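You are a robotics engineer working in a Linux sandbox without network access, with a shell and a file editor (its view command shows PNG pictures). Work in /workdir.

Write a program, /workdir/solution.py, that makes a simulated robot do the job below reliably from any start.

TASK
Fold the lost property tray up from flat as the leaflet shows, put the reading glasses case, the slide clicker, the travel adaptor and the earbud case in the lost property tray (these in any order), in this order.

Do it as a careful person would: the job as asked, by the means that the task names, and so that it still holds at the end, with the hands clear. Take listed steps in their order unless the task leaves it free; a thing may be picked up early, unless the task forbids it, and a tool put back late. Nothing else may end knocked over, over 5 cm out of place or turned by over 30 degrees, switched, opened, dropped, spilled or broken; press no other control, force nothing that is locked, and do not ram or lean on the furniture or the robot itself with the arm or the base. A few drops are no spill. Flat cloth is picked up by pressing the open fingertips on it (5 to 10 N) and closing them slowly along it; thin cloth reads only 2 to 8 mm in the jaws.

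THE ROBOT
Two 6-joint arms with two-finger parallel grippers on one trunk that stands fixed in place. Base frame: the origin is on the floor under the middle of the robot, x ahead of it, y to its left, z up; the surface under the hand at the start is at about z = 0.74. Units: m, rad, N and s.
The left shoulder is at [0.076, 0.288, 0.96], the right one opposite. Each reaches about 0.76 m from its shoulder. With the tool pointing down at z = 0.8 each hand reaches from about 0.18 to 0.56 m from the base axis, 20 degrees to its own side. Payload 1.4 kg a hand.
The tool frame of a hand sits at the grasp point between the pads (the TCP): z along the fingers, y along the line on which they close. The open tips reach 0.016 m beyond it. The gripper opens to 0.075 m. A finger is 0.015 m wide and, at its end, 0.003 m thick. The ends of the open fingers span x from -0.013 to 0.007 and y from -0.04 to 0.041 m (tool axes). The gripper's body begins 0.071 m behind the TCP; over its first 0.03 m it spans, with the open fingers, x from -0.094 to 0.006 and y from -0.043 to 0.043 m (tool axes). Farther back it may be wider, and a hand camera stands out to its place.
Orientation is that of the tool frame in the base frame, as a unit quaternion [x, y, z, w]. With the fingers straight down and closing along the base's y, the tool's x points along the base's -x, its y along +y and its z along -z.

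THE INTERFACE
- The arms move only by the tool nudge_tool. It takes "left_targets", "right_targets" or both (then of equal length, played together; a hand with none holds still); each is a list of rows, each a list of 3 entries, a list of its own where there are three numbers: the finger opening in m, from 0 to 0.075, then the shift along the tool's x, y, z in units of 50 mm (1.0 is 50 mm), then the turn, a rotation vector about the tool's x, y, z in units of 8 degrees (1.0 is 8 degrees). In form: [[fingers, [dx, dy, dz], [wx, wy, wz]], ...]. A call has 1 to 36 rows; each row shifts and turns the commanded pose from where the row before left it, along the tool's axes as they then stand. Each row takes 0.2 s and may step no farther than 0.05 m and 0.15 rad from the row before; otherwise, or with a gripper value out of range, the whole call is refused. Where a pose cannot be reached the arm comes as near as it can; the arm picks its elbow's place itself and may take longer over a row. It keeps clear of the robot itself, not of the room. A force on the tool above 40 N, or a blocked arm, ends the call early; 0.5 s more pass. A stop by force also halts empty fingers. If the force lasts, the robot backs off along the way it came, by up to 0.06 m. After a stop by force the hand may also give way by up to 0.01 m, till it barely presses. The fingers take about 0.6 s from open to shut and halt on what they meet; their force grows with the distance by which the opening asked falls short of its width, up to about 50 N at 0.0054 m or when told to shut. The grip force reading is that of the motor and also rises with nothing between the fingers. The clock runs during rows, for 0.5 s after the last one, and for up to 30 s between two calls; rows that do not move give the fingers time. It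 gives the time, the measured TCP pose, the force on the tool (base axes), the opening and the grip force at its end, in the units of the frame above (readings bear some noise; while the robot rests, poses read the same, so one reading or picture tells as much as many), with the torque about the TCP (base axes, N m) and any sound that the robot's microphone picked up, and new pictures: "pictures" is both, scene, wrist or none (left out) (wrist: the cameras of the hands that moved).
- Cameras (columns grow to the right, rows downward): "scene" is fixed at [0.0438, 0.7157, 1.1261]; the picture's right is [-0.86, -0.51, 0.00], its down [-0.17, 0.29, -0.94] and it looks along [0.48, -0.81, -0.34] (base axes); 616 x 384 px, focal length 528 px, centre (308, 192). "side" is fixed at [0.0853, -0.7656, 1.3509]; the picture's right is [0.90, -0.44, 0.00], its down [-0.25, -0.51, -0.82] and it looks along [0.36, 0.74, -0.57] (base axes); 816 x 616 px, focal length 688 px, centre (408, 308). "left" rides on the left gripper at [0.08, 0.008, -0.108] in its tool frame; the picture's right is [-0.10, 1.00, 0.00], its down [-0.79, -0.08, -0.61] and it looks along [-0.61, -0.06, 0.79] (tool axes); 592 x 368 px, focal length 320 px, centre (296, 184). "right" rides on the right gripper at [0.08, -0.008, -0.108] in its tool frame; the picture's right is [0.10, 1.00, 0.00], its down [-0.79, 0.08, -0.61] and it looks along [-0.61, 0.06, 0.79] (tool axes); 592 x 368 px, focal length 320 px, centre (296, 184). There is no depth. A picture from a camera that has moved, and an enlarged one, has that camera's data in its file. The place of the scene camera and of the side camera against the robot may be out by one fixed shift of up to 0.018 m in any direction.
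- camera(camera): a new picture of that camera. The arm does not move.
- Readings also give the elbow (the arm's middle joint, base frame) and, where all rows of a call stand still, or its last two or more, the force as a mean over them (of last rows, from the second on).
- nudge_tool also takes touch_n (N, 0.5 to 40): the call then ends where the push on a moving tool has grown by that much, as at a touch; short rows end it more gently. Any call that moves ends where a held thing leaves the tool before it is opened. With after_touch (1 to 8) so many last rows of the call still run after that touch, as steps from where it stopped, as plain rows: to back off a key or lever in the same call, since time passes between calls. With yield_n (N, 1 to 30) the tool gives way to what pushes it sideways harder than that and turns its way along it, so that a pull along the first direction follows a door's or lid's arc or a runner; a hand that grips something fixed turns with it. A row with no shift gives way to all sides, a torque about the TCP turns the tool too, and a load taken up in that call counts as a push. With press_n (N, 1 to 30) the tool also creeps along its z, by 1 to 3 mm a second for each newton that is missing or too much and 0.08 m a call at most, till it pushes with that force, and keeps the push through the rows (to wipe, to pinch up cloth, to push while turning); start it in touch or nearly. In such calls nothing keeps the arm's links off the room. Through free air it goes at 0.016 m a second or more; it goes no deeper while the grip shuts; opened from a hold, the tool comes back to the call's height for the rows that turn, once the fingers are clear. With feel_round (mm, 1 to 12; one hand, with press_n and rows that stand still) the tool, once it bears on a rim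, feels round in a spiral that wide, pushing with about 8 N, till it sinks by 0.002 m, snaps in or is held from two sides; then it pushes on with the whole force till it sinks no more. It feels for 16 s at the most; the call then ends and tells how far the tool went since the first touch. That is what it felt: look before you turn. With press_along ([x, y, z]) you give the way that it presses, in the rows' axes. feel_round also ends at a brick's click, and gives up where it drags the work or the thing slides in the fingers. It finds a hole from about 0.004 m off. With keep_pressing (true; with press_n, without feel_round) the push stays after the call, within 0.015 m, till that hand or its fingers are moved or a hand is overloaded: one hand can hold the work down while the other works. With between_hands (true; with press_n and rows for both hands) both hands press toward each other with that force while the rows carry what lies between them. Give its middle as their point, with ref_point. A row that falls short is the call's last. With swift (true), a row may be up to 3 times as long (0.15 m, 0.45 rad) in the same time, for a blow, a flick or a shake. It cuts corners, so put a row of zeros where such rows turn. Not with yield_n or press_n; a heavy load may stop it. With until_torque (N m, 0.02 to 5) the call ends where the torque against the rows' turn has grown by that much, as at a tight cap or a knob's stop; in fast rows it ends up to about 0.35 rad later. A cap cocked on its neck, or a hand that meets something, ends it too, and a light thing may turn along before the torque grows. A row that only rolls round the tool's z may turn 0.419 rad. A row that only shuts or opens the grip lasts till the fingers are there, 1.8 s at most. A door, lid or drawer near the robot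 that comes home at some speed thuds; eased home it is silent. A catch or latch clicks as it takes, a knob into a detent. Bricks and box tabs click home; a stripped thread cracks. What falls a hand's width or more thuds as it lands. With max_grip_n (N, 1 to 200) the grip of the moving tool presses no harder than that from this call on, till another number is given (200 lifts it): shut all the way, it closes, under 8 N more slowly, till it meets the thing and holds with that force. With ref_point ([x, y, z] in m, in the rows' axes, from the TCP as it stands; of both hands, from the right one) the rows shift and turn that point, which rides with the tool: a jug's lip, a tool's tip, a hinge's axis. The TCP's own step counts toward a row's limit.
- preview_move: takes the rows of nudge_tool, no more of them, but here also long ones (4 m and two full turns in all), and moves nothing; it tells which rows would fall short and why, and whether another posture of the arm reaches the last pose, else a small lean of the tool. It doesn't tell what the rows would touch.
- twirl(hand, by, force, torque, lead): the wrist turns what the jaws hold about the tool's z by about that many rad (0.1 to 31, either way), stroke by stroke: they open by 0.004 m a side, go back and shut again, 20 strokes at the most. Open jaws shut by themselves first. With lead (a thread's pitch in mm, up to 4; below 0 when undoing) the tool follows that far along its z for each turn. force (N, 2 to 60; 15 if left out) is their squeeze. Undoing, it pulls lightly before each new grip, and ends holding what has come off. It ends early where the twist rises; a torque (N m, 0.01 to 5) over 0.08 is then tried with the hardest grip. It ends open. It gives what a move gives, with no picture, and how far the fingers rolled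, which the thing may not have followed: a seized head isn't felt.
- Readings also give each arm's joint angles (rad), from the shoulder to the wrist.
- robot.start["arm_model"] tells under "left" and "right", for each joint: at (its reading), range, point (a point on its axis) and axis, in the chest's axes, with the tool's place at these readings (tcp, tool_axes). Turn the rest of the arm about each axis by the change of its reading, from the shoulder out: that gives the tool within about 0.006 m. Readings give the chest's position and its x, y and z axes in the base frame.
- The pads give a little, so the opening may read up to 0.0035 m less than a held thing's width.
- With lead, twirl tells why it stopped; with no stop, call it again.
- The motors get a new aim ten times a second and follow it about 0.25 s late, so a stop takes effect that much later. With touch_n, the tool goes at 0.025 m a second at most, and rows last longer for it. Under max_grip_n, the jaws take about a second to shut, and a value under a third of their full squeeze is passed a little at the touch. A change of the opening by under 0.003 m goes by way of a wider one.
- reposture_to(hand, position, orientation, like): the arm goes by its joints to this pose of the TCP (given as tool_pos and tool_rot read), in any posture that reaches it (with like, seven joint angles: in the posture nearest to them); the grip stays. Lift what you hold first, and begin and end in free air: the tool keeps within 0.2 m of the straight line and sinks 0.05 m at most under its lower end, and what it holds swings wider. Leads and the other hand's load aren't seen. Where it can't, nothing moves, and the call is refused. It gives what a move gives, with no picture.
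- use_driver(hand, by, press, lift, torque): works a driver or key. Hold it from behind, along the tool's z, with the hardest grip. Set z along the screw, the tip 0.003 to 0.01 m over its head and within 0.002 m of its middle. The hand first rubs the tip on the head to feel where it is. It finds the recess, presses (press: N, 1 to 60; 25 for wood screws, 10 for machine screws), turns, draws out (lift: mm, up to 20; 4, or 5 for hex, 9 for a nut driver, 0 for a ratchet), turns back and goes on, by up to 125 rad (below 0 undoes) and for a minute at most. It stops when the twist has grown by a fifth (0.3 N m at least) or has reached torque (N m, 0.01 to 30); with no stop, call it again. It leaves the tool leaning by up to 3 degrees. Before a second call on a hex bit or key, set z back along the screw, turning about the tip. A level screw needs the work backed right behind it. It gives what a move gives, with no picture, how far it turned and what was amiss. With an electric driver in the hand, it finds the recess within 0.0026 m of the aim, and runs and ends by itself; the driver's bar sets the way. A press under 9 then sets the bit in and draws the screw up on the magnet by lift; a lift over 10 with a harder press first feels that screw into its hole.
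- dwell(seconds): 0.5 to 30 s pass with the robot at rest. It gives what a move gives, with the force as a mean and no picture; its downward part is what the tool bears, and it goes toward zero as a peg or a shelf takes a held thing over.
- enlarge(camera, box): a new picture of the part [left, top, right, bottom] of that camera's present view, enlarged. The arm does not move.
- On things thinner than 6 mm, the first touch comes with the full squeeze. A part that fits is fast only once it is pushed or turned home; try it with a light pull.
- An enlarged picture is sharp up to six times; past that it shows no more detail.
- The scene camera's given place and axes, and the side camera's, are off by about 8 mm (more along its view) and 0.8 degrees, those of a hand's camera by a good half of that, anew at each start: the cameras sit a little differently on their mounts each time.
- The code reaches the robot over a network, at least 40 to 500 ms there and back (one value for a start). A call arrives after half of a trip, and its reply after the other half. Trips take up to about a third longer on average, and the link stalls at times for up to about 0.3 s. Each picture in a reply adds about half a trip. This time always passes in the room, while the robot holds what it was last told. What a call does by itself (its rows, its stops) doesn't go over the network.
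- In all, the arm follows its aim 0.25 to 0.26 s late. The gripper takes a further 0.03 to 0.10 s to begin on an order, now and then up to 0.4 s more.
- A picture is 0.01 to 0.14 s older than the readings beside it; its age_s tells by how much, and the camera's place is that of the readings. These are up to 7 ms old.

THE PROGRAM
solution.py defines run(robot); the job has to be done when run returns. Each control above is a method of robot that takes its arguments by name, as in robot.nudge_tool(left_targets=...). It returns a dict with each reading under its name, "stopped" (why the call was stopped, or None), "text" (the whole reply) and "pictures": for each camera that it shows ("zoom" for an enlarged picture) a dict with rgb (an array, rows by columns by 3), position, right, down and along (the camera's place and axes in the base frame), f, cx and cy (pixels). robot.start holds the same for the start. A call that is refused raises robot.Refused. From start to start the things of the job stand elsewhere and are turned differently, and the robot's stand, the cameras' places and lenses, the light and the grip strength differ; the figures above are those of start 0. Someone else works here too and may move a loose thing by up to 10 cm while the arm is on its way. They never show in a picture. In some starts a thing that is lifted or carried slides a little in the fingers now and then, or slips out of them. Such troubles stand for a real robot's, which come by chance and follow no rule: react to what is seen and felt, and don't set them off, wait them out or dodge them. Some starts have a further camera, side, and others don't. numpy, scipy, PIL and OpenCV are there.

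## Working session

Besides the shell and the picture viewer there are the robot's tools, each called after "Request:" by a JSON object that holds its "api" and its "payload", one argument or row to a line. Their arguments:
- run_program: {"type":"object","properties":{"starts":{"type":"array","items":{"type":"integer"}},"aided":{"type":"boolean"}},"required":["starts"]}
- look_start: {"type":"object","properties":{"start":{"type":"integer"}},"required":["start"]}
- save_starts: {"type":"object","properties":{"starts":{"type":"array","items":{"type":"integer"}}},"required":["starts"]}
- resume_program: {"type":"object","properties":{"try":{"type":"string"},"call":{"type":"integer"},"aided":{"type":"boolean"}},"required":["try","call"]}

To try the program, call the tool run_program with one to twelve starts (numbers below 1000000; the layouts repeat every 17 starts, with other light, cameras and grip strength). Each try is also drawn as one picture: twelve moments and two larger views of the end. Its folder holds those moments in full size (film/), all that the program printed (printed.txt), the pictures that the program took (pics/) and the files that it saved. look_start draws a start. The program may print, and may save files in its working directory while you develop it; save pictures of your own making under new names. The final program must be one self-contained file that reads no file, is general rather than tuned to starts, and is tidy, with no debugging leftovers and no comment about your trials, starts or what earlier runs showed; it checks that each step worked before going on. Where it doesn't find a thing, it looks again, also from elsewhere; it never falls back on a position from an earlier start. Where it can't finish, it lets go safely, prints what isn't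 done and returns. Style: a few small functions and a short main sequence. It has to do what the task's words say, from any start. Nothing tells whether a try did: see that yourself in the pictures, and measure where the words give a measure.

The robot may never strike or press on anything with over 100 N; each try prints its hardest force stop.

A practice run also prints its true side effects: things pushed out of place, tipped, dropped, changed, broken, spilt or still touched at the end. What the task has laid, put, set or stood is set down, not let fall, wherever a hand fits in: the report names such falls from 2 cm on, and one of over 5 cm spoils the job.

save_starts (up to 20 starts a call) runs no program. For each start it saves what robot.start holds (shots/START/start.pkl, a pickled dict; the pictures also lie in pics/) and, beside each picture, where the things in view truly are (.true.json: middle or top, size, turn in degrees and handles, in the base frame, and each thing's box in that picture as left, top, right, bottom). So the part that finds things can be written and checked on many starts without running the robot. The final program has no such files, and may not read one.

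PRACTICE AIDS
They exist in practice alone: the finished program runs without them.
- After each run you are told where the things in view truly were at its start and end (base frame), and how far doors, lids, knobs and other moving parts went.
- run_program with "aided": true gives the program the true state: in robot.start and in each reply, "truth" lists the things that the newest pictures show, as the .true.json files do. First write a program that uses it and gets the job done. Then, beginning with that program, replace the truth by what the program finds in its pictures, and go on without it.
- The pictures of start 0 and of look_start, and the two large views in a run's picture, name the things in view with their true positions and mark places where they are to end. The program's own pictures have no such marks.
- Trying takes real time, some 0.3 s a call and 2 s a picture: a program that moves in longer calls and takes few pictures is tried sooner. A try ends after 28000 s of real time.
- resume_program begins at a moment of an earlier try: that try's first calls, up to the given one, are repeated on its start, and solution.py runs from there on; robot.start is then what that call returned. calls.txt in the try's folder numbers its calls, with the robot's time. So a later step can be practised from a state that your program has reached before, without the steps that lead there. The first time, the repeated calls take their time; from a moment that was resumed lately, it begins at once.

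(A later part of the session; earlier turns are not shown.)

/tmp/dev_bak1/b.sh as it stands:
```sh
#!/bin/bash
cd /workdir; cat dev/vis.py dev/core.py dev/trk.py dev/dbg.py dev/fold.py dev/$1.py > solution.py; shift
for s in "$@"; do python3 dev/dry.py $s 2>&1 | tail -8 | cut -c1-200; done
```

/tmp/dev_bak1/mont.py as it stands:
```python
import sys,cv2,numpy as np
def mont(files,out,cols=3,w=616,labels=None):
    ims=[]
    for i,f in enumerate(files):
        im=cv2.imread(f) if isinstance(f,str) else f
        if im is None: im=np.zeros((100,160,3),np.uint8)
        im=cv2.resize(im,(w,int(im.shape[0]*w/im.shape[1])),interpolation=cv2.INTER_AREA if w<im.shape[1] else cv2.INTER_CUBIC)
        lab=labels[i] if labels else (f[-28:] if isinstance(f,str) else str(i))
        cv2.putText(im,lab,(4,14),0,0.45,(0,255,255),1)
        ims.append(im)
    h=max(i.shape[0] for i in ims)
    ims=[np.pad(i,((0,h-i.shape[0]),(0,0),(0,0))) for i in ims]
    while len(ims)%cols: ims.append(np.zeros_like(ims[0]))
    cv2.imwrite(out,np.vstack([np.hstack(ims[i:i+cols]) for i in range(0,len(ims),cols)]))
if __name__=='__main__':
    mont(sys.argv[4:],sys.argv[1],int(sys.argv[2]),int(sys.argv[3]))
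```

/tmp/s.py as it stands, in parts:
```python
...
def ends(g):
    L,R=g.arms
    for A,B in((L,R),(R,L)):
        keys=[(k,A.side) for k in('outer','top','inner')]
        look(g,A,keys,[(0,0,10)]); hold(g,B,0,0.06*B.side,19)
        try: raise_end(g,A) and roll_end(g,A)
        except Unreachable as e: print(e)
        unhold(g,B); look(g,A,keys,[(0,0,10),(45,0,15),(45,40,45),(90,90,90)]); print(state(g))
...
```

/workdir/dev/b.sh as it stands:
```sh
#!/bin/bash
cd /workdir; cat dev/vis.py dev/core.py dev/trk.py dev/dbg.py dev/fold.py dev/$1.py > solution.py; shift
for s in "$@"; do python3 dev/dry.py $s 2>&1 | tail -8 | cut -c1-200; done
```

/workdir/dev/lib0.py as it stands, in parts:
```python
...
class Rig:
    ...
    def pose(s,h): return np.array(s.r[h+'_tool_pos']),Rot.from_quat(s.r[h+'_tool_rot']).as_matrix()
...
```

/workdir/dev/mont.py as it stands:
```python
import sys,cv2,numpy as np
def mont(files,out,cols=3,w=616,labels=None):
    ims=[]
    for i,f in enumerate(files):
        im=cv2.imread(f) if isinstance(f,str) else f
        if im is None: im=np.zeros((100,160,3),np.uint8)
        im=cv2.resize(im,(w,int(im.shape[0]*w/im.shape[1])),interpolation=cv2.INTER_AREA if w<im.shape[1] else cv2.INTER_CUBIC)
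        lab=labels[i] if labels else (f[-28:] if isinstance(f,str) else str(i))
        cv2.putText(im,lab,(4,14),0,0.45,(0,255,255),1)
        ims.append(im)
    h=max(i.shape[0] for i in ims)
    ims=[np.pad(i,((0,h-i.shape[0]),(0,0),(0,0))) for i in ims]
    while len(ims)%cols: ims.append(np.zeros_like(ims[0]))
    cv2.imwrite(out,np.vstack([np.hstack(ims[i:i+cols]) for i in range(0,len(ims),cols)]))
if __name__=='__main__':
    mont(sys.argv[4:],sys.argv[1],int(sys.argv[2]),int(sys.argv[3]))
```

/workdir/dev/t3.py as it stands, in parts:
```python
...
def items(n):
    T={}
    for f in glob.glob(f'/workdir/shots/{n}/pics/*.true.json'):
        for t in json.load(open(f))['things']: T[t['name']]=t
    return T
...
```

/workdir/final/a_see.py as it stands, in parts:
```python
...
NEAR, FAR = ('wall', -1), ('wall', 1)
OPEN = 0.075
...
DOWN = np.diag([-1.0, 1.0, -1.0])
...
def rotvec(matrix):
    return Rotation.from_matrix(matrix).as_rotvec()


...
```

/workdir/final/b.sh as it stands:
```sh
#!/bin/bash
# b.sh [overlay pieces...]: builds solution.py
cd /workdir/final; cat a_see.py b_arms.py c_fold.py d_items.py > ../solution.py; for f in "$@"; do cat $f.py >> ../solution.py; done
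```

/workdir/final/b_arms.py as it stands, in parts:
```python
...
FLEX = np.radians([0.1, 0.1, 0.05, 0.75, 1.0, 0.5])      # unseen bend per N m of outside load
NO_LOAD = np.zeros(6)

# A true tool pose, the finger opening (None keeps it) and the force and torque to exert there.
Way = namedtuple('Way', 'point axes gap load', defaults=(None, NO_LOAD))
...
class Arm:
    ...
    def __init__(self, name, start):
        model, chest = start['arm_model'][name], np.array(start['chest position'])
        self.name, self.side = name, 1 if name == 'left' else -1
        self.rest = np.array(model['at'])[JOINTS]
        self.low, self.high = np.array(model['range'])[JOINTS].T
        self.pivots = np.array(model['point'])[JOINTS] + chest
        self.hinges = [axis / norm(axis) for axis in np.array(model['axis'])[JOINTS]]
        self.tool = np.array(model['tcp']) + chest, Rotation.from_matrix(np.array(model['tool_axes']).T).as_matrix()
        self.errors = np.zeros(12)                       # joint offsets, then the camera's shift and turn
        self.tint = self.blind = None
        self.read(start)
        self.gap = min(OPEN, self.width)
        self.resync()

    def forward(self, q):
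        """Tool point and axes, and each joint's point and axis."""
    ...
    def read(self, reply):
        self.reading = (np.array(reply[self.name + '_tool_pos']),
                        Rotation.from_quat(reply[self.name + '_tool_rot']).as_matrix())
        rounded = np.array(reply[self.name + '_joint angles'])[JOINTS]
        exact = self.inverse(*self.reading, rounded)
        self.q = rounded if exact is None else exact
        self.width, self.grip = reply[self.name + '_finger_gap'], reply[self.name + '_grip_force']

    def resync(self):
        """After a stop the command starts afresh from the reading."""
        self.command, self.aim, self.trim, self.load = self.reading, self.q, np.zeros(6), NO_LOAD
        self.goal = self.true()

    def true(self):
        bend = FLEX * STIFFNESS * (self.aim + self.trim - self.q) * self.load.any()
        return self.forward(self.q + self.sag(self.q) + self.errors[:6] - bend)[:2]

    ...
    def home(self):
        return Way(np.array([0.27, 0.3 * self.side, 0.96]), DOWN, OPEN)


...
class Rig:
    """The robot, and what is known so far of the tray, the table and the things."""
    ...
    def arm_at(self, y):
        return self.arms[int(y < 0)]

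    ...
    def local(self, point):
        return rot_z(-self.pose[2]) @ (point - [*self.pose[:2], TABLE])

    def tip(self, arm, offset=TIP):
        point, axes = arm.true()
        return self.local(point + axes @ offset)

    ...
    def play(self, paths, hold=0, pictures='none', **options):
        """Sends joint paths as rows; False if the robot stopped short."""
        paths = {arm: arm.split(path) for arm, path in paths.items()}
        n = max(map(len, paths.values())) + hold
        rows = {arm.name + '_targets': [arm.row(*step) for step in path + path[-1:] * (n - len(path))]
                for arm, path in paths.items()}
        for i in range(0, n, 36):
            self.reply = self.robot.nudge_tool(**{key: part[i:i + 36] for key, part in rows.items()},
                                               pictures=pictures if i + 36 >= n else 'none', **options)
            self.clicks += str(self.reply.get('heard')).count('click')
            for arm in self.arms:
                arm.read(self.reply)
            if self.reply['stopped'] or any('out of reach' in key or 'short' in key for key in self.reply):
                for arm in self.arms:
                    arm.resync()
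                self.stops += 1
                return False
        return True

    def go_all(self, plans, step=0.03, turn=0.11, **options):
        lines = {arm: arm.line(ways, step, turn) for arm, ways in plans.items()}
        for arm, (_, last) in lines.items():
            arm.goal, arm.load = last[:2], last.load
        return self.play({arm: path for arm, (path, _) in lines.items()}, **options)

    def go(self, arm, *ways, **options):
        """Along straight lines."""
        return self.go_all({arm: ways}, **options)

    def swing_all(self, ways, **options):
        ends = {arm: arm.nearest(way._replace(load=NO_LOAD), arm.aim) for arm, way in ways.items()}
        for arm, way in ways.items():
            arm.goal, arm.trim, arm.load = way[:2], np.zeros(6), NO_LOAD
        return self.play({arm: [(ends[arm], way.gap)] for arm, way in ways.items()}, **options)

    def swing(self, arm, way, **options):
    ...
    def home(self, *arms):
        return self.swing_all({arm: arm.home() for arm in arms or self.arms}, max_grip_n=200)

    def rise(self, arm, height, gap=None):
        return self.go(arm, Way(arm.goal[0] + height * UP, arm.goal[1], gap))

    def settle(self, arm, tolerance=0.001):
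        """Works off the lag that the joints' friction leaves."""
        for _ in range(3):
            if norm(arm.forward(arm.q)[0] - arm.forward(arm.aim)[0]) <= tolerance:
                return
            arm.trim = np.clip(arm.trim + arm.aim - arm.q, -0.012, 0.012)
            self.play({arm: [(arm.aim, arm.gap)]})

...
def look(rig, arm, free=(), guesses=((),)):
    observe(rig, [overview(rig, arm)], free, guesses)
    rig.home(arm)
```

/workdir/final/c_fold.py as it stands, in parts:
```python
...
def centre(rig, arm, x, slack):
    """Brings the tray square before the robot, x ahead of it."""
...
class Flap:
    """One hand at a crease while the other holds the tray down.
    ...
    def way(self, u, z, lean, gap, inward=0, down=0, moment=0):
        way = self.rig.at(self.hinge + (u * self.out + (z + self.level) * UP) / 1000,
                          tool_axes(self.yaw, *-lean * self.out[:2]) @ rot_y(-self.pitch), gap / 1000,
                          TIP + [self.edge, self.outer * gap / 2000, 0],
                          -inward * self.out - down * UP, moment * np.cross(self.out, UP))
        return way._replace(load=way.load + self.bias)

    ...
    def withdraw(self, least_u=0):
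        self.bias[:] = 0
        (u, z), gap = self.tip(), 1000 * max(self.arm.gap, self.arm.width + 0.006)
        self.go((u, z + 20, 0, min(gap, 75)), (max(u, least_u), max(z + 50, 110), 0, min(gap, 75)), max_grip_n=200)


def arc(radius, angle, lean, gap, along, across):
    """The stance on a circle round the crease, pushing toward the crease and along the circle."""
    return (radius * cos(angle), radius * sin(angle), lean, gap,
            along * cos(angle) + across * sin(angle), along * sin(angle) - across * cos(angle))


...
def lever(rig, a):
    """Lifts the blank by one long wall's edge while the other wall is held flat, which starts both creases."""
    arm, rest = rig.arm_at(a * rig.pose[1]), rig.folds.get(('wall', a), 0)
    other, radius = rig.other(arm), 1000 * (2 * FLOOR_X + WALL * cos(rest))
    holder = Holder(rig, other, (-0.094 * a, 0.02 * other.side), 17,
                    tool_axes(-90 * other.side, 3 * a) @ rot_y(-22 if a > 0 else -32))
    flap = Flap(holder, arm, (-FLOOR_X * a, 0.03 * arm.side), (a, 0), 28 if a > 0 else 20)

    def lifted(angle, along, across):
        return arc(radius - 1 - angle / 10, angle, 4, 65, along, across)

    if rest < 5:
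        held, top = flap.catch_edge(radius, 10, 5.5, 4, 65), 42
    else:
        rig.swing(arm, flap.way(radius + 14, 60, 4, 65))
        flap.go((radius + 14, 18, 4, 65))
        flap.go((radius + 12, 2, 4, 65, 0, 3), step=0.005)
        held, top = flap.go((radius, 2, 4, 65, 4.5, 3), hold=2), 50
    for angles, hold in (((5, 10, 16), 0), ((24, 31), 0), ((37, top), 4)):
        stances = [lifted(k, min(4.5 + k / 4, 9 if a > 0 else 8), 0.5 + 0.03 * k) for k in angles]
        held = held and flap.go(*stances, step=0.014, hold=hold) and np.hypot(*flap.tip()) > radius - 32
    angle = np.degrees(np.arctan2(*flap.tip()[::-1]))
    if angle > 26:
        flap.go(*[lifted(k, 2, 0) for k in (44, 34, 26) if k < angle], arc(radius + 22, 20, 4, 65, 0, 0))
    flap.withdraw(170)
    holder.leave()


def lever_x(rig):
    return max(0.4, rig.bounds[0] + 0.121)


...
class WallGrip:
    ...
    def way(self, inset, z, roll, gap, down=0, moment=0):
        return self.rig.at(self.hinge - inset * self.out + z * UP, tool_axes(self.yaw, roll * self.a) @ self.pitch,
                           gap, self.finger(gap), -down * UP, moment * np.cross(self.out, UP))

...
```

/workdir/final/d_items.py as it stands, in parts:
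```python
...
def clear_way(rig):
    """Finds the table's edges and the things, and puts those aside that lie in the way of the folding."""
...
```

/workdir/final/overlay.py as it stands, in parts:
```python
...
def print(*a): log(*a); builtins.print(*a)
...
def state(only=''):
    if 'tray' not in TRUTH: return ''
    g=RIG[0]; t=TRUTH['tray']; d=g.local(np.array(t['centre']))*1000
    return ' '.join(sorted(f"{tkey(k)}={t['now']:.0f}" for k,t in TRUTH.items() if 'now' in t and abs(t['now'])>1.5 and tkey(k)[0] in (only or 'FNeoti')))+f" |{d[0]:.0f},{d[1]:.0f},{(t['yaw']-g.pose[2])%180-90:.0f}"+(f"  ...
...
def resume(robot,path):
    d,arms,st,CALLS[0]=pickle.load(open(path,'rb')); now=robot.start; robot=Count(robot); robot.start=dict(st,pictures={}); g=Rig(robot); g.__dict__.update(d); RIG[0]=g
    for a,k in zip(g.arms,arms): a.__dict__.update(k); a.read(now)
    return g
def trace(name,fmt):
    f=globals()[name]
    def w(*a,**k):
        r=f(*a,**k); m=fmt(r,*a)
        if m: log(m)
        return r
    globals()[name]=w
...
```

```bash
cd /workdir/runs; for s in 59 64 65 66; do echo "== $s"; sed -n '/CKPT clear_way/,$p' 105_start$s/log.txt | grep -v "^lever" | cut -c1-90 | head -26; done; for s in 51 52 53 56 60 61 63 67; do echo "== $s" $(grep -E "look N|^wall|seize|pinch" 105_start$s/log.txt | sed -E 's/ *look N,F//; s/\|.*//; s/x=//' | tr '\n' ';'); done
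```

```text
== 59
CKPT clear_way 70 t=166 real=196
drag [ 0.4   -0.036  0.   ]
  STOP 101 the arm was blocked (hand on something outsid  lever:1029<start_wall:1045<raise
 look N,F [4, -1] N=6 |5,1,-0
 look N,F [4, -2] N=5 |5,1,-0
 look N,F [4, -2] N=5 |5,0,-0
 look N,F [4, -2] N=5 |6,0,-0
 look N,F [4, -1] N=5 |5,-0,-0
 look N,F [4, -2] N=5 |5,1,-0
 look N,F [6, 11] F=13 N=7 |6,0,-0
drag [ 0.39  -0.036  0.   ]
wall 1 21 x=0.387 F=13 N=7 |6,-0,-1
wall 1 14 x=0.377 F=7 N=7 |6,-0,-0
 seize failed 34
drag [ 0.39  -0.031  0.   ]
drag [ 0.39 -0.03  0.  ]
wall 1 14 x=0.379 F=7 N=7 |5,-1,-1
 seize failed 20
wall 1 14 x=0.366 F=6 N=7 |6,-0,-1
 seize failed 33
drag [ 0.39  -0.026  0.   ]
drag [ 0.39  -0.027  0.   ]
drag [ 0.39  -0.026  0.   ]
drag [ 0.39  -0.026  0.   ]
Stopped: the tray does not slide into place. Not done: fold the long walls up; fold the ea
== 64
CKPT clear_way 54 t=131 real=166
drag [ 0.4  -0.04  0.  ]
  STOP 79 the arm was blocked (hand on something outsid  lever:1029<start_wall:1045<raise_
 look N,F [5, -1] N=6 |-6,4,1
 look N,F [5, -2] N=5 |-6,4,1
 look N,F [5, -2] N=5 |-5,4,1
 look N,F [5, -2] N=5 |-7,4,1
 look N,F [5, -2] N=5 |-6,3,1
 look N,F [8, 11] F=14 N=8 |-6,4,1
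wall 1 13 x=0.397 F=14 N=8 |-4,-1,1
 seize failed 29
wall 1 9 x=0.402 F=9 N=8 |-4,-1,1
 seize failed 35
wall 1 9 x=0.393 F=9 N=8 |-5,-1,1
 seize failed 31
drag [ 0.39  -0.032  0.   ]
wall 1 10 x=0.376 F=9 N=8 |-4,-1,1
 seize failed 13
drag [ 0.39 -0.03  0.  ]
wall 1 9 x=0.388 F=8 N=8 |-4,-1,1
 seize failed 34
wall 1 9 x=0.377 F=9 N=8 |-5,-2,1
 seize failed 34
drag [ 0.39  -0.029  0.   ]
drag [ 0.39  -0.032  0.   ]
wall 1 9 x=0.380 F=9 N=8 |-3,-2,1
== 65
CKPT clear_way 54 t=125 real=162
drag [ 0.4  -0.04  0.  ]
  STOP 82 the arm was blocked (hand on something outsid  lever:1029<start_wall:1045<raise_
 look N,F [0, -1]  |-2,-8,-1
 look N,F [-1, -1]  |-2,-8,-1
 look N,F [0, -1]  |-2,-7,-1
 look N,F [-1, -1]  |-2,-7,-1
 look N,F [-1, -1]  |-2,-8,-1
 look N,F [0, -1]  |-2,-7,-1
Stopped: a long wall does not lift. Not done: fold the long walls up; fold the ears in; fo
== 66
CKPT clear_way 38 t=108 real=144
drag [ 0.419 -0.04   0.   ]
 look N,F [10, -1] N=12 |12,0,-0
  STOP 88  ['row 2 (row 2: the arm would meet the other arm;  withdraw:998<lever:1033<star
 look N,F [15, 15] F=17 N=16 |12,-1,-0
drag [ 0.39 -0.04  0.  ]
drag [ 0.39 -0.04  0.  ]
drag [ 0.39 -0.04  0.  ]
wall 1 25 x=0.389 F=13 N=16 |15,3,-0 tilt 10
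wall 1 21 x=0.375 F=16 N=16 |10,1,-0
drag [ 0.39  -0.039  0.   ]
drag [ 0.39 -0.04  0.  ]
drag [ 0.39  -0.035  0.   ]
drag [ 0.39  -0.035  0.   ]
Stopped: the tray does not slide into place. Not done: fold the long walls up; fold the ea
== 51 [10, -1] N=12 ; [14, 13] F=17 N=16 ;wall 1 18 0.390 F=17 N=16 ;wall 1 41 0.390 F=40 N=16 ;wall 1 82 0.394 F=81 N=16 ;wall -1 17 0.409 F=81 N=16 ;wall -1 32 0.408 F=81 N=32 ;wall -1 81 0.407 F=81 N=80 ;
== 52 [8, -1] N=11 ; [9, -1] N=12 ; [16, 14] F=17 N=17 ;wall 1 18 0.392 F=17 N=17 ;wall 1 41 0.391 F=39 N=17 ;wall 1 82 0.398 F=81 N=17 ;wall -1 18 0.394 F=81 N=17 ;wall -1 32 0.410 F=81 N=31 ;wall -1 83 0.395 F=81 N=82 ;
== 53 [9, -1] N=11 ; [14, 13] F=17 N=16 ;wall 1 16 0.398 F=17 N=16 ;wall 1 38 0.397 F=36 N=16 ;wall 1 82 0.399 F=81 N=15 ;wall -1 16 0.396 F=81 N=15 ;wall -1 31 0.415 F=81 N=29 ;wall -1 83 0.399 F=81 N=82 ;
== 56 [12, -1] N=12 ; [16, 15] F=17 N=16 ;wall 1 21 0.389 F=18 N=16 ;wall 1 42 0.387 F=40 N=16 ;wall 1 83 0.395 F=82 N=16 ;wall -1 19 0.429 F=82 N=16 ;wall -1 33 0.429 F=82 N=31 ;wall -1 83 0.420 F=82 N=82 ;
== 60 [10, -1] N=12 ; [15, 15] F=18 N=17 ;wall 1 19 0.397 F=18 N=17 ;wall 1 43 0.397 F=41 N=16 ;wall 1 82 0.399 F=81 N=16 ;wall -1 23 0.397 F=81 N=16 ;wall -1 32 0.408 F=81 N=30 ;wall -1 82 0.411 F=81 N=81 ;
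== 61 [10, -1] N=12 ; [15, 12] F=17 N=17 ;wall 1 17 0.403 F=17 N=17 ;wall 1 42 0.392 F=41 N=16 ;wall 1 82 0.394 F=81 N=16 ;wall -1 23 0.409 F=81 N=16 ;wall -1 32 0.408 F=81 N=28 ;wall -1 82 0.393 F=81 N=82 ;
== 63 [11, -1] N=12 ; [15, 14] F=17 N=17 ;wall 1 22 0.393 F=17 N=16 ;wall 1 43 0.395 F=41 N=16 ;wall 1 81 0.392 F=80 N=16 ;wall -1 17 0.420 F=80 N=16 ;wall -1 31 0.438 F=80 N=29 ; STOP 226 the force on the tool passed its limit at 40 pinch_wall:1143<raise_wall:1172<raise_long_walls:1184;wall -1 76 0.411 F=80 N=76 ;
== 67 [10, -1] N=12 ; [16, 14] F=18 N=16 ;wall 1 18 0.399 F=18 N=16 ;wall 1 44 0.399 F=42 N=16 ;wall 1 84 0.408 F=82 N=16 ;wall -1 17 0.401 F=82 N=16 ;wall -1 31 0.400 F=82 N=30 ;wall -1 81 0.402 F=82 N=80 ;
```

```bash
cd /workdir/runs; for s in 53 60 61; do echo "== $s"; sed -n '/CKPT fold_ends/,$p' 105_start$s/log.txt | cut -c1-100 | head -14; done; for s in 56 63; do echo "== $s"; sed -n '/CKPT fold_ears/,$p' 105_start$s/log.txt | cut -c1-130 | head -20; done
```

```text
== 53
CKPT fold_ends 427 t=783 real=691
F=87 N=87 eFL=90 eFR=90 eNL=90 eNR=90 iL=85 iR=86 oL=90 oR=90 tL=94 tR=94 |-14,-0,-1
 readin 0.88 [ 0.387  0.4   40.   ] err(6,2,4)
 readin 0.93 [ 0.391  0.402 38.   ] err(10,4,2)
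  lower True [-3. 10.  9.]
pick readin None w11 g0.0 call 441
 readin 0.96 [ 0.471  0.443 40.   ] err(5,2,2)
 readin 0.93 [ 0.473  0.443 38.   ] err(7,2,0)
  lower False [-3.  9. 10.]
pick readin None w75 g0.0 call 453
 readin 0.89 [ 0.466  0.448 40.   ] err(4,1,1)
 readin 0.92 [ 0.468  0.448 42.   ] err(6,1,3)
  lower False [-0.  8. 13.]
pick readin None w75 g0.1 call 465
== 60
CKPT fold_ends 362 t=762 real=678
F=86 N=86 eFL=90 eFR=90 eNL=90 eNR=90 iL=87 iR=93 oL=89 oR=90 tL=92 tR=86 |-1,4,1
 readin 0.88 [ 0.378  0.541 50.   ] err(6,0,-5)
 readin 0.94 [ 0.378  0.541 54.   ] err(6,0,-1)
  lower False [ 1.  8. 13.]
pick readin None w75 g0.1 call 375
 readin 0.88 [ 0.377  0.54  50.   ] err(5,-1,-5)
 readin 0.93 [ 0.379  0.542 54.   ] err(7,1,-1)
  lower False [ 1.  8. 13.]
pick readin None w75 g0.1 call 387
 readin 0.87 [ 0.378  0.541 50.   ] err(6,0,-5)
 readin 0.94 [ 0.378  0.541 54.   ] err(6,0,-1)
  lower False [-2.  7. 12.]
pick readin None w75 g0.1 call 399
== 61
CKPT fold_ends 372 t=802 real=693
F=88 N=88 eFL=90 eFR=90 eNL=90 eNR=90 iL=89 iR=85 oL=90 oR=90 tL=90 tR=94 |-13,-2,2
 readin 0.60 [ 0.663  0.286 70.   ] err(7,-1,-9)
 readin 0.92 [ 0.667  0.292 78.   ] err(11,5,-1)
  lower False [15.  6. 40.]
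pick readin None w75 g0.0 call 385
 readin 0.58 [ 0.672  0.288 70.   ] err(3,1,-9)
 readin 0.89 [ 0.678  0.288 78.   ] err(9,1,-1)
  lower True [1. 7. 7.]
pick readin None w11 g0.0 call 398
 readin 0.57 [ 0.704  0.278 60.   ] err(3,1,-12)
 readin 0.90 [ 0.71  0.28 70.  ] err(9,3,-2)
  lower True [-8.  7.  2.]
pick readin None w11 g0.0 call 411
== 56
CKPT fold_ears 337 t=668 real=590
F=87 N=82 eFL=77 eFR=76 eNL=78 eNR=78 |-14,5,0
  STOP 377 the held thing left the tool; the commanded p  roll_inner_wall:1289<lock_end:1337<fold_end:1356<fold_ends:1
  SOUND click, click seat_tabs:1318<lock_end:1337<fold_end:1356<fold_ends:1366
seat True 2 call 399
  STOP 428 the force on the tool passed its limit at 40   raise_end:1272<fold_end:1355<fold_ends:1366
  STOP 442 the held thing left the tool; the commanded p  roll_inner_wall:1289<lock_end:1337<fold_end:1356<fold_ends:1
  STOP 445 the held thing left the tool; the commanded p  roll_inner_wall:1290<lock_end:1337<fold_end:1356<fold_ends:1
squeeze failed 42
  STOP 450 the force on the tool passed its limit at 40   roll_inner_wall:1286<lock_end:1337<fold_end:1356<fold_ends:1
squeeze failed 2
squeeze failed 2
Stopped: the tabs of an end wall do not click. Not done: fold the end walls up and lock them; put the things in the tray
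== 63
CKPT fold_ears 304 t=610 real=553
F=85 N=76 eFL=77 eFR=78 eNL=78 eNR=78 |3,-3,-2
roll failed [ 4. 42.]
  STOP 354 the held thing left the tool; the commanded p  squeeze_end:1298<lock_end:1337<fold_end:1356<fold_ends:1366
  SOUND click, click squeeze_end:1301<lock_end:1337<fold_end:1356<fold_ends:1366
seat True 2 call 364
  STOP 408 the held thing left the tool; the commanded p  roll_inner_wall:1290<lock_end:1337<fold_end:1356<fold_ends:1
roll failed [ 5. 15.]
roll failed [13. 56.]
roll failed [14. 57.]
Stopped: the tabs of an end wall do not click. Not done: fold the end walls up and lock them; put the things in the tray
```

```bash
cd /workdir/runs; sed -n '1029p' ../solution.py; ls 105_start65/film 105_start59/film | tr '\n' ' '; python3 /workdir/dev/mont.py /tmp/m.png 3 616 $(ls 105_start65/film/* | sed -n '6p;8p;10p') $(ls 105_start59/film/* | sed -n '5p;7p;12p')
```

```text
        held = held and flap.go(*stances, step=0.014, hold=hold) and np.hypot(*flap.tip()) > radius - 32
105_start59/film: 00_0s.png 01_30s.png 02_69s.png 03_103s.png 04_131s.png 05_166s.png 06_230s.png 07_290s.png 08_360s.png 09_448s.png 10_613s.png 11_706s.png  105_start65/film: 00_0s.png 01_20s.png 02_45s.png 03_63s.png 04_87s.png 05_114s.png 06_136s.png 07_173s.png 08_203s.png 09_240s.png 10_296s.png 11_336s.png 
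```

View /tmp/m.png

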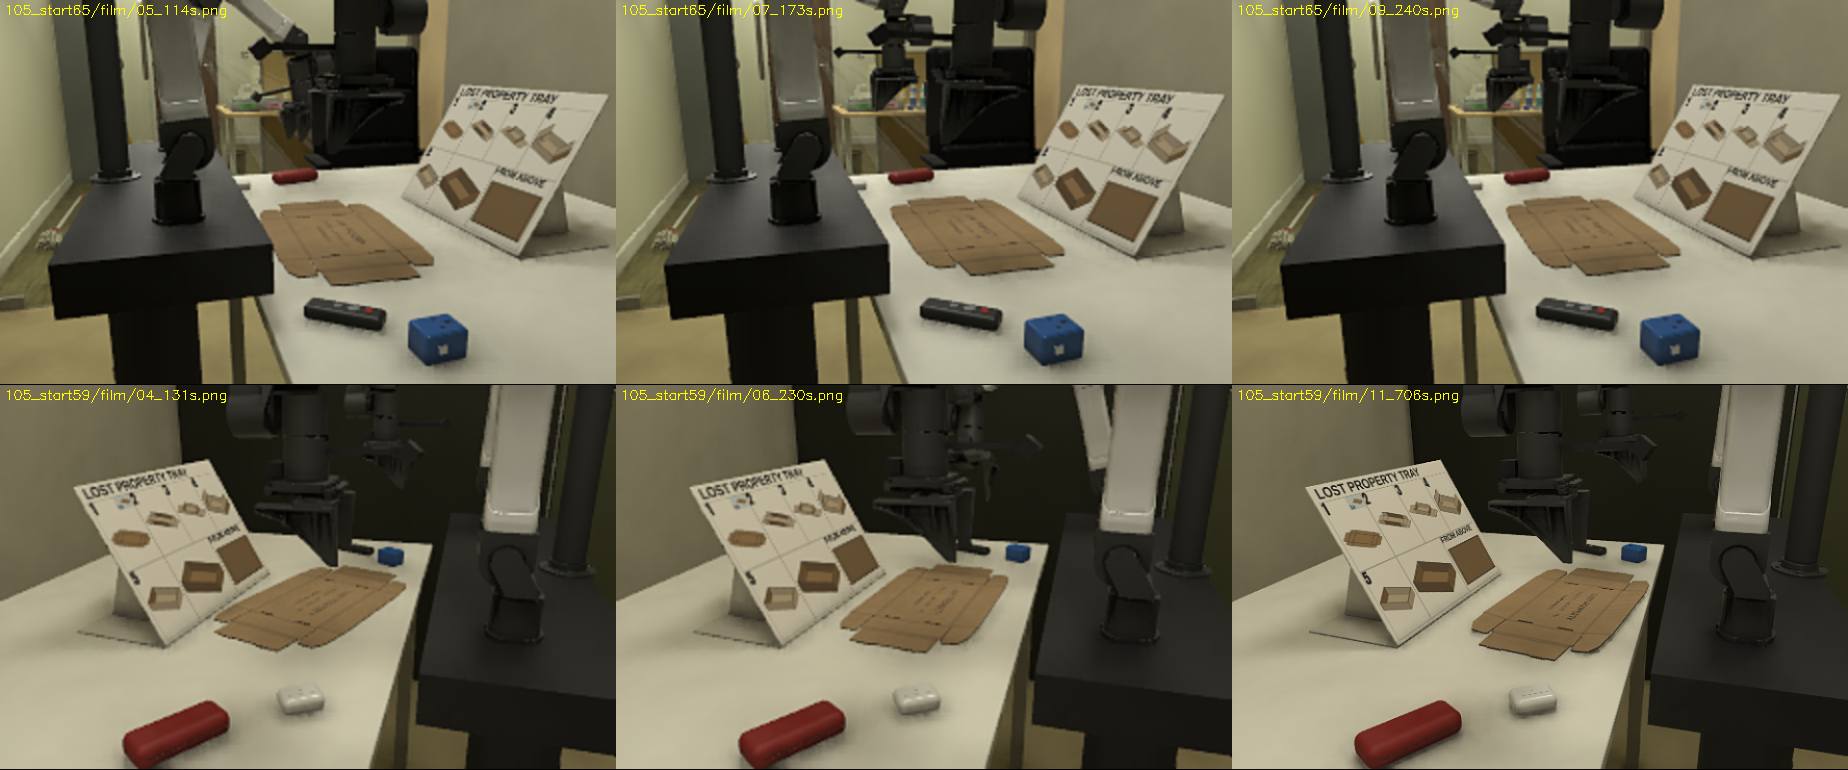

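```bash
cd /workdir/final; cat > x_blk.py <<'EOF'

def lag(g): return [(a.name[0],((a.reading[0]-a.command[0])*1e3).round(),np.degrees(rotvec(a.reading[1]@a.command[1].T)).round(1)) for a in g.arms]
def run(robot):
    g=resume(robot,'/workdir/runs/105_start65/clear_way.pkl'); play=Rig.play
    def p(s,paths,*a,**k):
        before=lag(s); cmd=[x.command[0].round(3) for x in s.arms]; r=play(s,paths,*a,**k)
        if not r: print('STOPPED',s.reply['stopped'],'\n',[(k,v) for k,v in s.reply.items() if k not in('text','pictures','truth','stopped') and 'chest' not in k],'\nbefore',before,cmd)
        return r
    Rig.play=p
    trace('catch_edge',lambda r,*a:0) if 0 else 0
    go=Flap.go
    def fg(s,*st,**k):
        r=go(s,*st,**k); print(' go',np.round(st[-1],1),'tip',np.round(s.tip(),1),'lev',round(s.level,1),s.rig.reply['right_wrist_force'],r); return r
    Flap.go=fg
    arm=g.arm_at(g.pose[1]); centre(g,arm,lever_x(g),0.009); g.home(); print('lag',lag(g),g.pose)
    for i in range(2):
        lever(g,1); print('lag',lag(g)); look(g,arm,(NEAR,FAR),[(0,0),(14,0)]); print(g.folds,state('FN'))
EOF
./b.sh overlay x_blk; cd ..; python3 -c "import solution"; rm -f log.txt
```

```text
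(no output)
```

Request:
{"api": "resume_program", "payload": {
  "try": "105_start65",
  "call": 54,
  "aided": true
}}

```text
start 65: the program ran to its end; ended at 225 s after 58 calls; force stops 0; side effects: none; picture: runs/106_start65/film.png
truly, at the start (base frame, m): lost property tray middle [0.35, -0.085, 0.741], turned -92.0 degrees; reading glasses case middle [0.427, 0.281, 0.756], turned 42.0 degrees; lost property tray inside top [0.354, -0.085, 0.743], turned -92.0 degrees; slide clicker middle [0.255, -0.422, 0.75], turned -127.0 degrees; travel adaptor middle [0.33, -0.525, 0.759], turned -86.0 degrees; earbud case middle [0.221, 0.335, 0.752], turned 172.0 degrees; lost property tray right wall top middle [0.344, -0.265, 0.741], turned to 0.0 degrees (shut 90.0, open 0.0); lost property tray right outer wall middle [0.345, -0.235, 0.741], turned to 0.0 degrees (shut 90.0, open 0.0); lost property tray right front ear middle [0.243, -0.236, 0.741], turned to 0.0 degrees (shut 90.0, open 0.0); lost property tray right inner wall middle [0.343, -0.294, 0.741], turned to 0.0 degrees (shut 90.0, open 0.0); lost property tray left front ear middle [0.254, 0.073, 0.741], turned to 0.0 degrees (shut 90.0, open 0.0); lost property tray right back ear middle [0.446, -0.243, 0.741], turned to 0.0 degrees (shut 90.0, open 0.0); lost property tray left outer wall middle [0.356, 0.065, 0.741], turned to 0.0 degrees (shut 90.0, open 0.0); lost property tray left wall top middle [0.357, 0.095, 0.741], turned to 0.0 degrees (shut 90.0, open 0.0); lost property tray front wall middle [0.247, -0.081, 0.741], turned to 0.0 degrees (shut 90.0, open 0.0); lost property tray left inner wall middle [0.358, 0.124, 0.741], turned to 0.0 degrees (shut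 90.0, open 0.0)
truly, at the end (base frame, m): lost property tray middle [0.391, -0.057, 0.741], turned -92.0 degrees; reading glasses case middle [0.38, 0.373, 0.756], turned 106.0 degrees; lost property tray inside top [0.395, -0.057, 0.743], turned -92.0 degrees; slide clicker middle [0.255, -0.422, 0.75], turned -127.0 degrees; travel adaptor middle [0.33, -0.525, 0.759], turned -86.0 degrees; earbud case middle [0.221, 0.335, 0.752], turned 172.0 degrees; lost property tray right front ear middle [0.284, -0.207, 0.747], turned to 0.1 degrees (shut 90.0, open 0.0); lost property tray right inner wall middle [0.383, -0.266, 0.742], turned to 0.2 degrees (shut 90.0, open 0.0); lost property tray right wall top middle [0.384, -0.237, 0.742], turned to -0.2 degrees (shut 90.0, open 0.0); lost property tray right outer wall middle [0.385, -0.207, 0.742], turned to 0.6 degrees (shut 90.0, open 0.0); lost property tray left inner wall middle [0.398, 0.152, 0.742], turned to 0.0 degrees (shut 90.0, open 0.0); lost property tray left front ear middle [0.295, 0.101, 0.748], turned to 0.2 degrees (shut 90.0, open 0.0); lost property tray left wall top middle [0.397, 0.123, 0.742], turned to -0.1 degrees (shut 90.0, open 0.0); lost property tray left outer wall middle [0.396, 0.093, 0.742], turned to 0.6 degrees (shut 90.0, open 0.0); lost property tray right back ear middle [0.487, -0.215, 0.742], turned to -0.1 degrees (shut 90.0, open 0.0); lost property tray front wall middle [0.288, -0.053, 0.748], turned to 13.5 degrees (shut 90.0, open 0.0)
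truly, parts that move: lost property tray right wall top turns from 90 (shut) to 0 (open) degrees: 0 at the start, -0.2 to 0 on the way, -0.2 at the end; lost property tray right outer wall turns from 90 (shut) to 0 (open) degrees: 0 at the start, 0 to 1.9 on the way, 0.6 at the end; lost property tray right front ear turns from 90 (shut) to 0 (open) degrees: 0 at the start, 0 to 0.1 on the way, 0.1 at the end; lost property tray right inner wall turns from 90 (shut) to 0 (open) degrees: 0 at the start, 0 to 0.3 on the way, 0.2 at the end; lost property tray left front ear turns from 90 (shut) to 0 (open) degrees: 0 at the start, 0 to 0.2 on the way, 0.2 at the end; lost property tray right back ear turns from 90 (shut) to 0 (open) degrees: 0 at the start, -0.1 to 0 on the way, -0.1 at the end; lost property tray left outer wall turns from 90 (shut) to 0 (open) degrees: 0 at the start, 0 to 2.8 on the way, 0.6 at the end; lost property tray left wall top turns from 90 (shut) to 0 (open) degrees: 0 at the start, -0.1 to 0 on the way, -0.1 at the end
lag [('l', array([ 3., -0., -0.]), array([-0.3, -0.2,  0. ])), ('r', array([ 2.,  1., -0.]), array([ 0.2, -0.3,  0.1]))] [ 0.397 -0.046  0.52 ]
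 go [216.8  12.    4.   65. ] tip [217.9  15.1] lev 1.5 [-0.4, -0.6, 1.3] True
 go [215.8   0.    4.   65.    0.    9. ] tip [211.4   1.9] lev 1.5 [3.3, -0.3, 11.1] True
 go [205.8   0.    4.   65.    5.5   3. ] tip [208.6  -0.8] lev 3.4 [12.4, 1.1, 0.8] True
 go [195.3  56.    4.   65.    8.4   1.4] tip [202.5  49.4] lev 3.4 [18.1, 0.8, -1.2] True
 go [172.9 103.9   4.   65.    8.5   3.4] tip [183.2  97.7] lev 3.4 [13.4, 0.7, 0.3] True
 go [149.1 134.2   4.   65.    7.9   4.7] tip [161.6 129.4] lev 3.4 [10.2, -2.1, 4.3] True
 go [214.1  77.9   4.   65.    0.    0. ] tip [212.7  79. ] lev 3.4 [-5.0, -0.4, 0.1] True
 go [212.7 129.    0.   70.6] tip [210.6 123.6] lev 3.4 [1.9, 1.3, -1.1] True
lag [('l', array([ 0., -1., -1.]), array([-0.4, -0.3, -0.4])), ('r', array([-1.,  1.,  1.]), array([ 0. , -0.2,  0.5]))]
{('wall', -1): np.float64(9.271439995981375), ('wall', 1): np.float64(-0.9802844378399904)} N=12 |-1,-8,-1
 go [216.8  12.    4.   65. ] tip [218.3  16.7] lev 1.5 [7.9, 2.0, 0.6] True
 go [215.8   0.    4.   65.    0.    9. ] tip [215.4   1.6] lev 1.5 [-4.2, -2.1, 9.8] True
 go [205.8   0.    4.   65.    5.5   3. ] tip [208.2  -0.4] lev 3.1 [9.9, 1.7, 1.5] True
 go [195.3  56.    4.   65.    8.4   1.4] tip [201.4  52.2] lev 3.1 [7.2, -2.2, 1.6] True
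 go [172.9 103.9   4.   65.    8.5   3.4] tip [181.2 100.1] lev 3.1 [13.4, 0.6, 2.8] True
 go [149.1 134.2   4.   65.    7.9   4.7] tip [151.2 126. ] lev 3.1 [8.7, -2.0, 4.9] True
 go [214.1  77.9   4.   65.    0.    0. ] tip [213.5  80.1] lev 3.1 [10.5, 3.0, -0.1] True
 go [213.5 130.1   0.   70.5] tip [214.  124.9] lev 3.1 [-6.6, -2.1, -2.7] True
lag [('l', array([ 3.,  2., -0.]), array([-0.3, -0.3, -0.2])), ('r', array([ 2.,  2., -1.]), array([ 0. , -0.6,  0.3]))]
{('wall', -1): np.float64(10.943444184017727), ('wall', 1): np.float64(-0.2940534203007771)} N=14 |-2,-7,-1
```

```bash
cd /workdir/final; cat > x_blk.py <<'EOF'

def lag(g): return [(a.name[0],((a.reading[0]-a.command[0])*1e3).round(),np.degrees(rotvec(a.reading[1]@a.command[1].T)).round(1)) for a in g.arms]
def run(robot):
    print(robot.start['text'])
    g=resume(robot,'/workdir/runs/105_start65/clear_way.pkl')
    for a in g.arms: a.resync(); print(g.local(a.true()[0]))
    for a in g.arms: g.rise(a,0.08); print(lag(g))
    g.home(); print(lag(g))
EOF
./b.sh overlay x_blk; cd ..; python3 -c "import solution"; rm -f log.txt; sed -n '72,86p' runs/105_start65/calls.txt | tr '\n' ';'
```

```text
72 144.2 s nudge_tool;73 147.6 s nudge_tool;74 150.7 s nudge_tool;75 151.9 s nudge_tool;76 153.1 s nudge_tool;77 154.8 s nudge_tool;78 156.8 s nudge_tool;79 157.8 s nudge_tool;80 159.7 s nudge_tool;81 161.9 s nudge_tool;82 164.4 s nudge_tool;83 166.0 s nudge_tool;84 167.2 s nudge_tool;85 168.8 s nudge_tool;86 170.2 s nudge_tool;
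```

Request:
{"api": "resume_program", "payload": {
  "try": "105_start65",
  "call": 82
}}

```text
start 65: the program ran to its end; ended at 170 s after 3 calls; force stops 0; side effects: none; picture: runs/107_start65/film.png
truly, at the start (base frame, m): lost property tray middle [0.35, -0.085, 0.741], turned -92.0 degrees; reading glasses case middle [0.427, 0.281, 0.756], turned 42.0 degrees; lost property tray inside top [0.354, -0.085, 0.743], turned -92.0 degrees; slide clicker middle [0.255, -0.422, 0.75], turned -127.0 degrees; travel adaptor middle [0.33, -0.525, 0.759], turned -86.0 degrees; earbud case middle [0.221, 0.335, 0.752], turned 172.0 degrees; lost property tray right wall top middle [0.344, -0.265, 0.741], turned to 0.0 degrees (shut 90.0, open 0.0); lost property tray right outer wall middle [0.345, -0.235, 0.741], turned to 0.0 degrees (shut 90.0, open 0.0); lost property tray right front ear middle [0.243, -0.236, 0.741], turned to 0.0 degrees (shut 90.0, open 0.0); lost property tray right inner wall middle [0.343, -0.294, 0.741], turned to 0.0 degrees (shut 90.0, open 0.0); lost property tray left front ear middle [0.254, 0.073, 0.741], turned to 0.0 degrees (shut 90.0, open 0.0); lost property tray right back ear middle [0.446, -0.243, 0.741], turned to 0.0 degrees (shut 90.0, open 0.0); lost property tray left outer wall middle [0.356, 0.065, 0.741], turned to 0.0 degrees (shut 90.0, open 0.0); lost property tray left wall top middle [0.357, 0.095, 0.741], turned to 0.0 degrees (shut 90.0, open 0.0); lost property tray front wall middle [0.247, -0.081, 0.741], turned to 0.0 degrees (shut 90.0, open 0.0); lost property tray left inner wall middle [0.358, 0.124, 0.741], turned to 0.0 degrees (shut 90.0, open 0.0)
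truly, at the end (base frame, m): lost property tray middle [0.391, -0.056, 0.742], turned -91.0 degrees; reading glasses case middle [0.38, 0.373, 0.756], turned 106.0 degrees; lost property tray inside top [0.395, -0.056, 0.743], turned -91.0 degrees; slide clicker middle [0.255, -0.422, 0.75], turned -127.0 degrees; travel adaptor middle [0.33, -0.525, 0.759], turned -86.0 degrees; earbud case middle [0.221, 0.335, 0.752], turned 172.0 degrees; lost property tray right front ear middle [0.287, -0.209, 0.742], turned to 0.1 degrees (shut 90.0, open 0.0); lost property tray right inner wall middle [0.388, -0.266, 0.741], turned to 0.1 degrees (shut 90.0, open 0.0); lost property tray right wall top middle [0.389, -0.236, 0.742], turned to -0.1 degrees (shut 90.0, open 0.0); lost property tray right outer wall middle [0.389, -0.206, 0.742], turned to -0.0 degrees (shut 90.0, open 0.0); lost property tray left inner wall middle [0.394, 0.153, 0.742], turned to 0.0 degrees (shut 90.0, open 0.0); lost property tray left front ear middle [0.292, 0.099, 0.742], turned to 0.7 degrees (shut 90.0, open 0.0); lost property tray left wall top middle [0.394, 0.123, 0.742], turned to -0.0 degrees (shut 90.0, open 0.0); lost property tray left outer wall middle [0.393, 0.094, 0.742], turned to 0.0 degrees (shut 90.0, open 0.0); lost property tray front wall middle [0.288, -0.055, 0.742], turned to 0.2 degrees (shut 90.0, open 0.0); lost property tray right back ear middle [0.491, -0.212, 0.742], turned to -0.1 degrees (shut 90.0, open 0.0)
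truly, parts that move: lost property tray right wall top turns from 90 (shut) to 0 (open) degrees: 0 at the start, -0.2 to 0 on the way, -0.1 at the end; lost property tray right outer wall turns from 90 (shut) to 0 (open) degrees: 0 at the start, 0 to 0 on the way, -0 at the end; lost property tray right front ear turns from 90 (shut) to 0 (open) degrees: 0 at the start, 0 to 0.1 on the way, 0.1 at the end; lost property tray right inner wall turns from 90 (shut) to 0 (open) degrees: 0 at the start, 0 to 0.2 on the way, 0.1 at the end; lost property tray left front ear turns from 90 (shut) to 0 (open) degrees: 0 at the start, 0 to 0.7 on the way, 0.7 at the end; lost property tray right back ear turns from 90 (shut) to 0 (open) degrees: 0 at the start, -0.1 to 0 on the way, -0.1 at the end; lost property tray left outer wall turns from 90 (shut) to 0 (open) degrees: 0 at the start, 0 to 0 on the way, 0 at the end; lost property tray left wall top turns from 90 (shut) to 0 (open) degrees: 0 at the start, -0.1 to 0 on the way, -0 at the end
time_s: 164.4
left_tool_pos: [0.2949, -0.0329, 0.7686]
left_tool_rot: [0.691, 0.69, -0.135, 0.169]
left_wrist_force: [-0.8, -0.7, 0.7]
left_wrist_torque: [-0.11, -0.07, -0.02]
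left_finger_gap: 0.0035
left_grip_force: 0.0
left_joint angles: [0.929, 0.592, 0.0, 1.974, 0.195, 1.356, -0.602]
left_elbow: [0.1594, 0.1648, 1.1781]
right_tool_pos: [0.4904, -0.0957, 0.8102]
right_tool_rot: [-0.677, 0.699, 0.18, 0.141]
right_wrist_force: [1.3, -0.5, 0.1]
right_wrist_torque: [-0.05, -0.21, 0.04]
right_finger_gap: 0.0645
right_grip_force: 0.0
right_joint angles: [0.368, 0.873, 0.0, 1.251, 0.888, 1.126, -1.141]
right_elbow: [0.2669, -0.2171, 1.1326]
right joints allow a turn about the tool's z of: [3.316, -0.873]
chest position: [0.0001, 0.0002, 0.9599]
chest axes: [[1.0, 0.0, 0.0], [0.0, 1.0, 0.0], [0.0, 0.0, 1.0]]
stops so far: 1
stopped in row 6 (right hand): the arm was blocked (hand on something outside); the commanded pose is now the measured one
[-0.057  0.055  0.025]
[ 0.139 -0.003  0.071]
[('l', array([-4.,  4., -8.]), array([ 1.7,  1.2, -0.1])), ('r', array([-7., -2., -0.]), array([-0.4,  1.6, -0. ]))]
[('l', array([-4.,  4., -8.]), array([ 1.7,  1.2, -0.1])), ('r', array([-9., -2., -6.]), array([-1. ,  3.8, -0.5]))]
[('l', array([0., 0., 4.]), array([ 1.5,  0.7, -0.2])), ('r', array([-4.,  5., 11.]), array([ 0.4,  3.3, -0.2]))]
```

```bash
cd /workdir/final; cat > /tmp/sub.py <<'EOF'
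def sub(f,a,b):
    f='/workdir/final/'+f; s=open(f).read(); assert s.count(a)==1,(f,s.count(a),a); open(f,'w').write(s.replace(a,b))
EOF
python3 - <<'EOF'
exec(open('/tmp/sub.py').read())
sub('b_arms.py',"""NO_LOAD = np.zeros(6)
""","""NO_LOAD = np.zeros(6)
WIGGLE = np.array([0.02, 0.02, -0.02, 0.03, 0.03, 0.03])
""")
sub('b_arms.py',"""        self.gap = min(OPEN, self.width)
        self.resync()
""","""        self.gap, self.unsure = min(OPEN, self.width), False
        self.resync()
""")
sub('b_arms.py',"""                    arm.resync()
                self.stops += 1
                return False
        return True
""","""                    arm.resync()
                    arm.unsure = True
                self.stops += 1
                return False
        return True

    def recover(self, *arms):
        \"\"\"Finds the commands anew after a stop: midway between where free arms come to rest from either side.\"\"\"
        aims, rests = {arm: arm.aim for arm in arms if arm.unsure}, []
        for wiggle in (WIGGLE, -WIGGLE) if aims else ():
            if not self.play({arm: [(np.clip(q + wiggle, arm.low + 0.02, arm.high - 0.02), arm.gap)] * 2
                              + [(q, arm.gap)] for arm, q in aims.items()}, hold=1):
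                return
            rests.append({arm: arm.q for arm in aims})
        for arm in aims:
            arm.aim, arm.trim, arm.unsure = (rests[0][arm] + rests[1][arm]) / 2, np.zeros(6), False
            arm.command = arm.forward(arm.aim)[:2]
""")
sub('b_arms.py',"""        return self.play({arm: [(ends[arm], way.gap)] for arm, way in ways.items()}, **options)
""","""        paths = {arm: [(ends[arm], way.gap)] for arm, way in ways.items()}
        if any(arm.unsure for arm in ways) and self.play(paths):
            self.recover(*ways)
        return self.play(paths, **options)
""")
sub('c_fold.py',"min(4.5 + k / 4, 9 if a > 0 else 8)","min(4.5 + k / 7, 7.7)")
sub('c_fold.py',"""arc(radius + 22, 20, 4, 65, 0, 0))
    flap.withdraw(170)
""","""arc(radius + 22, 20, 4, 65, 0, 0))
    else:
        flap.withdraw(170)
""")
sub('c_fold.py',"""    for _ in range(3):
        locked = roll""","""    for _ in range(3):
        flap.rig.recover(flap.arm)
        locked = roll""")
sub('c_fold.py',"max(z + 50, 110)","max(z + 50, 125)")
EOF
cat > x_blk.py <<'EOF'

def lag(g): return [(a.name[0],((a.reading[0]-a.command[0])*1e3).round(),np.degrees(rotvec(a.reading[1]@a.command[1].T)).round(1)) for a in g.arms]
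def run(robot):
    g=resume(robot,'/workdir/runs/105_start65/clear_way.pkl')
    for a in g.arms: a.resync(); a.unsure=True
    for a in g.arms: g.rise(a,0.08); print('wiggle',(a.forward(a.aim+WIGGLE)[0]-a.forward(a.aim)[0])*1e3)
    g.home(); print(lag(g))
    for k in range(3):
        for p in ((0.4,0.2,0.85),(0.3,0.45,0.9),(0.45,0.3,0.82)):
            g.swing_all({a:Way(np.array(p)*[1,a.side,1],DOWN,OPEN) for a in g.arms},hold=2); print(lag(g))
        c=[a.command for a in g.arms]
        for a in g.arms: a.unsure=True
        g.recover(*g.arms); print('change',[(((a.command[0]-b[0])*1e3).round(1),np.degrees(rotvec(a.command[1]@b[1].T)).round(2)) for a,b in zip(g.arms,c)])
EOF
./b.sh overlay x_blk; cd ..; python3 -c "import solution"; rm -f log.txt
```

```text
(no output)
```

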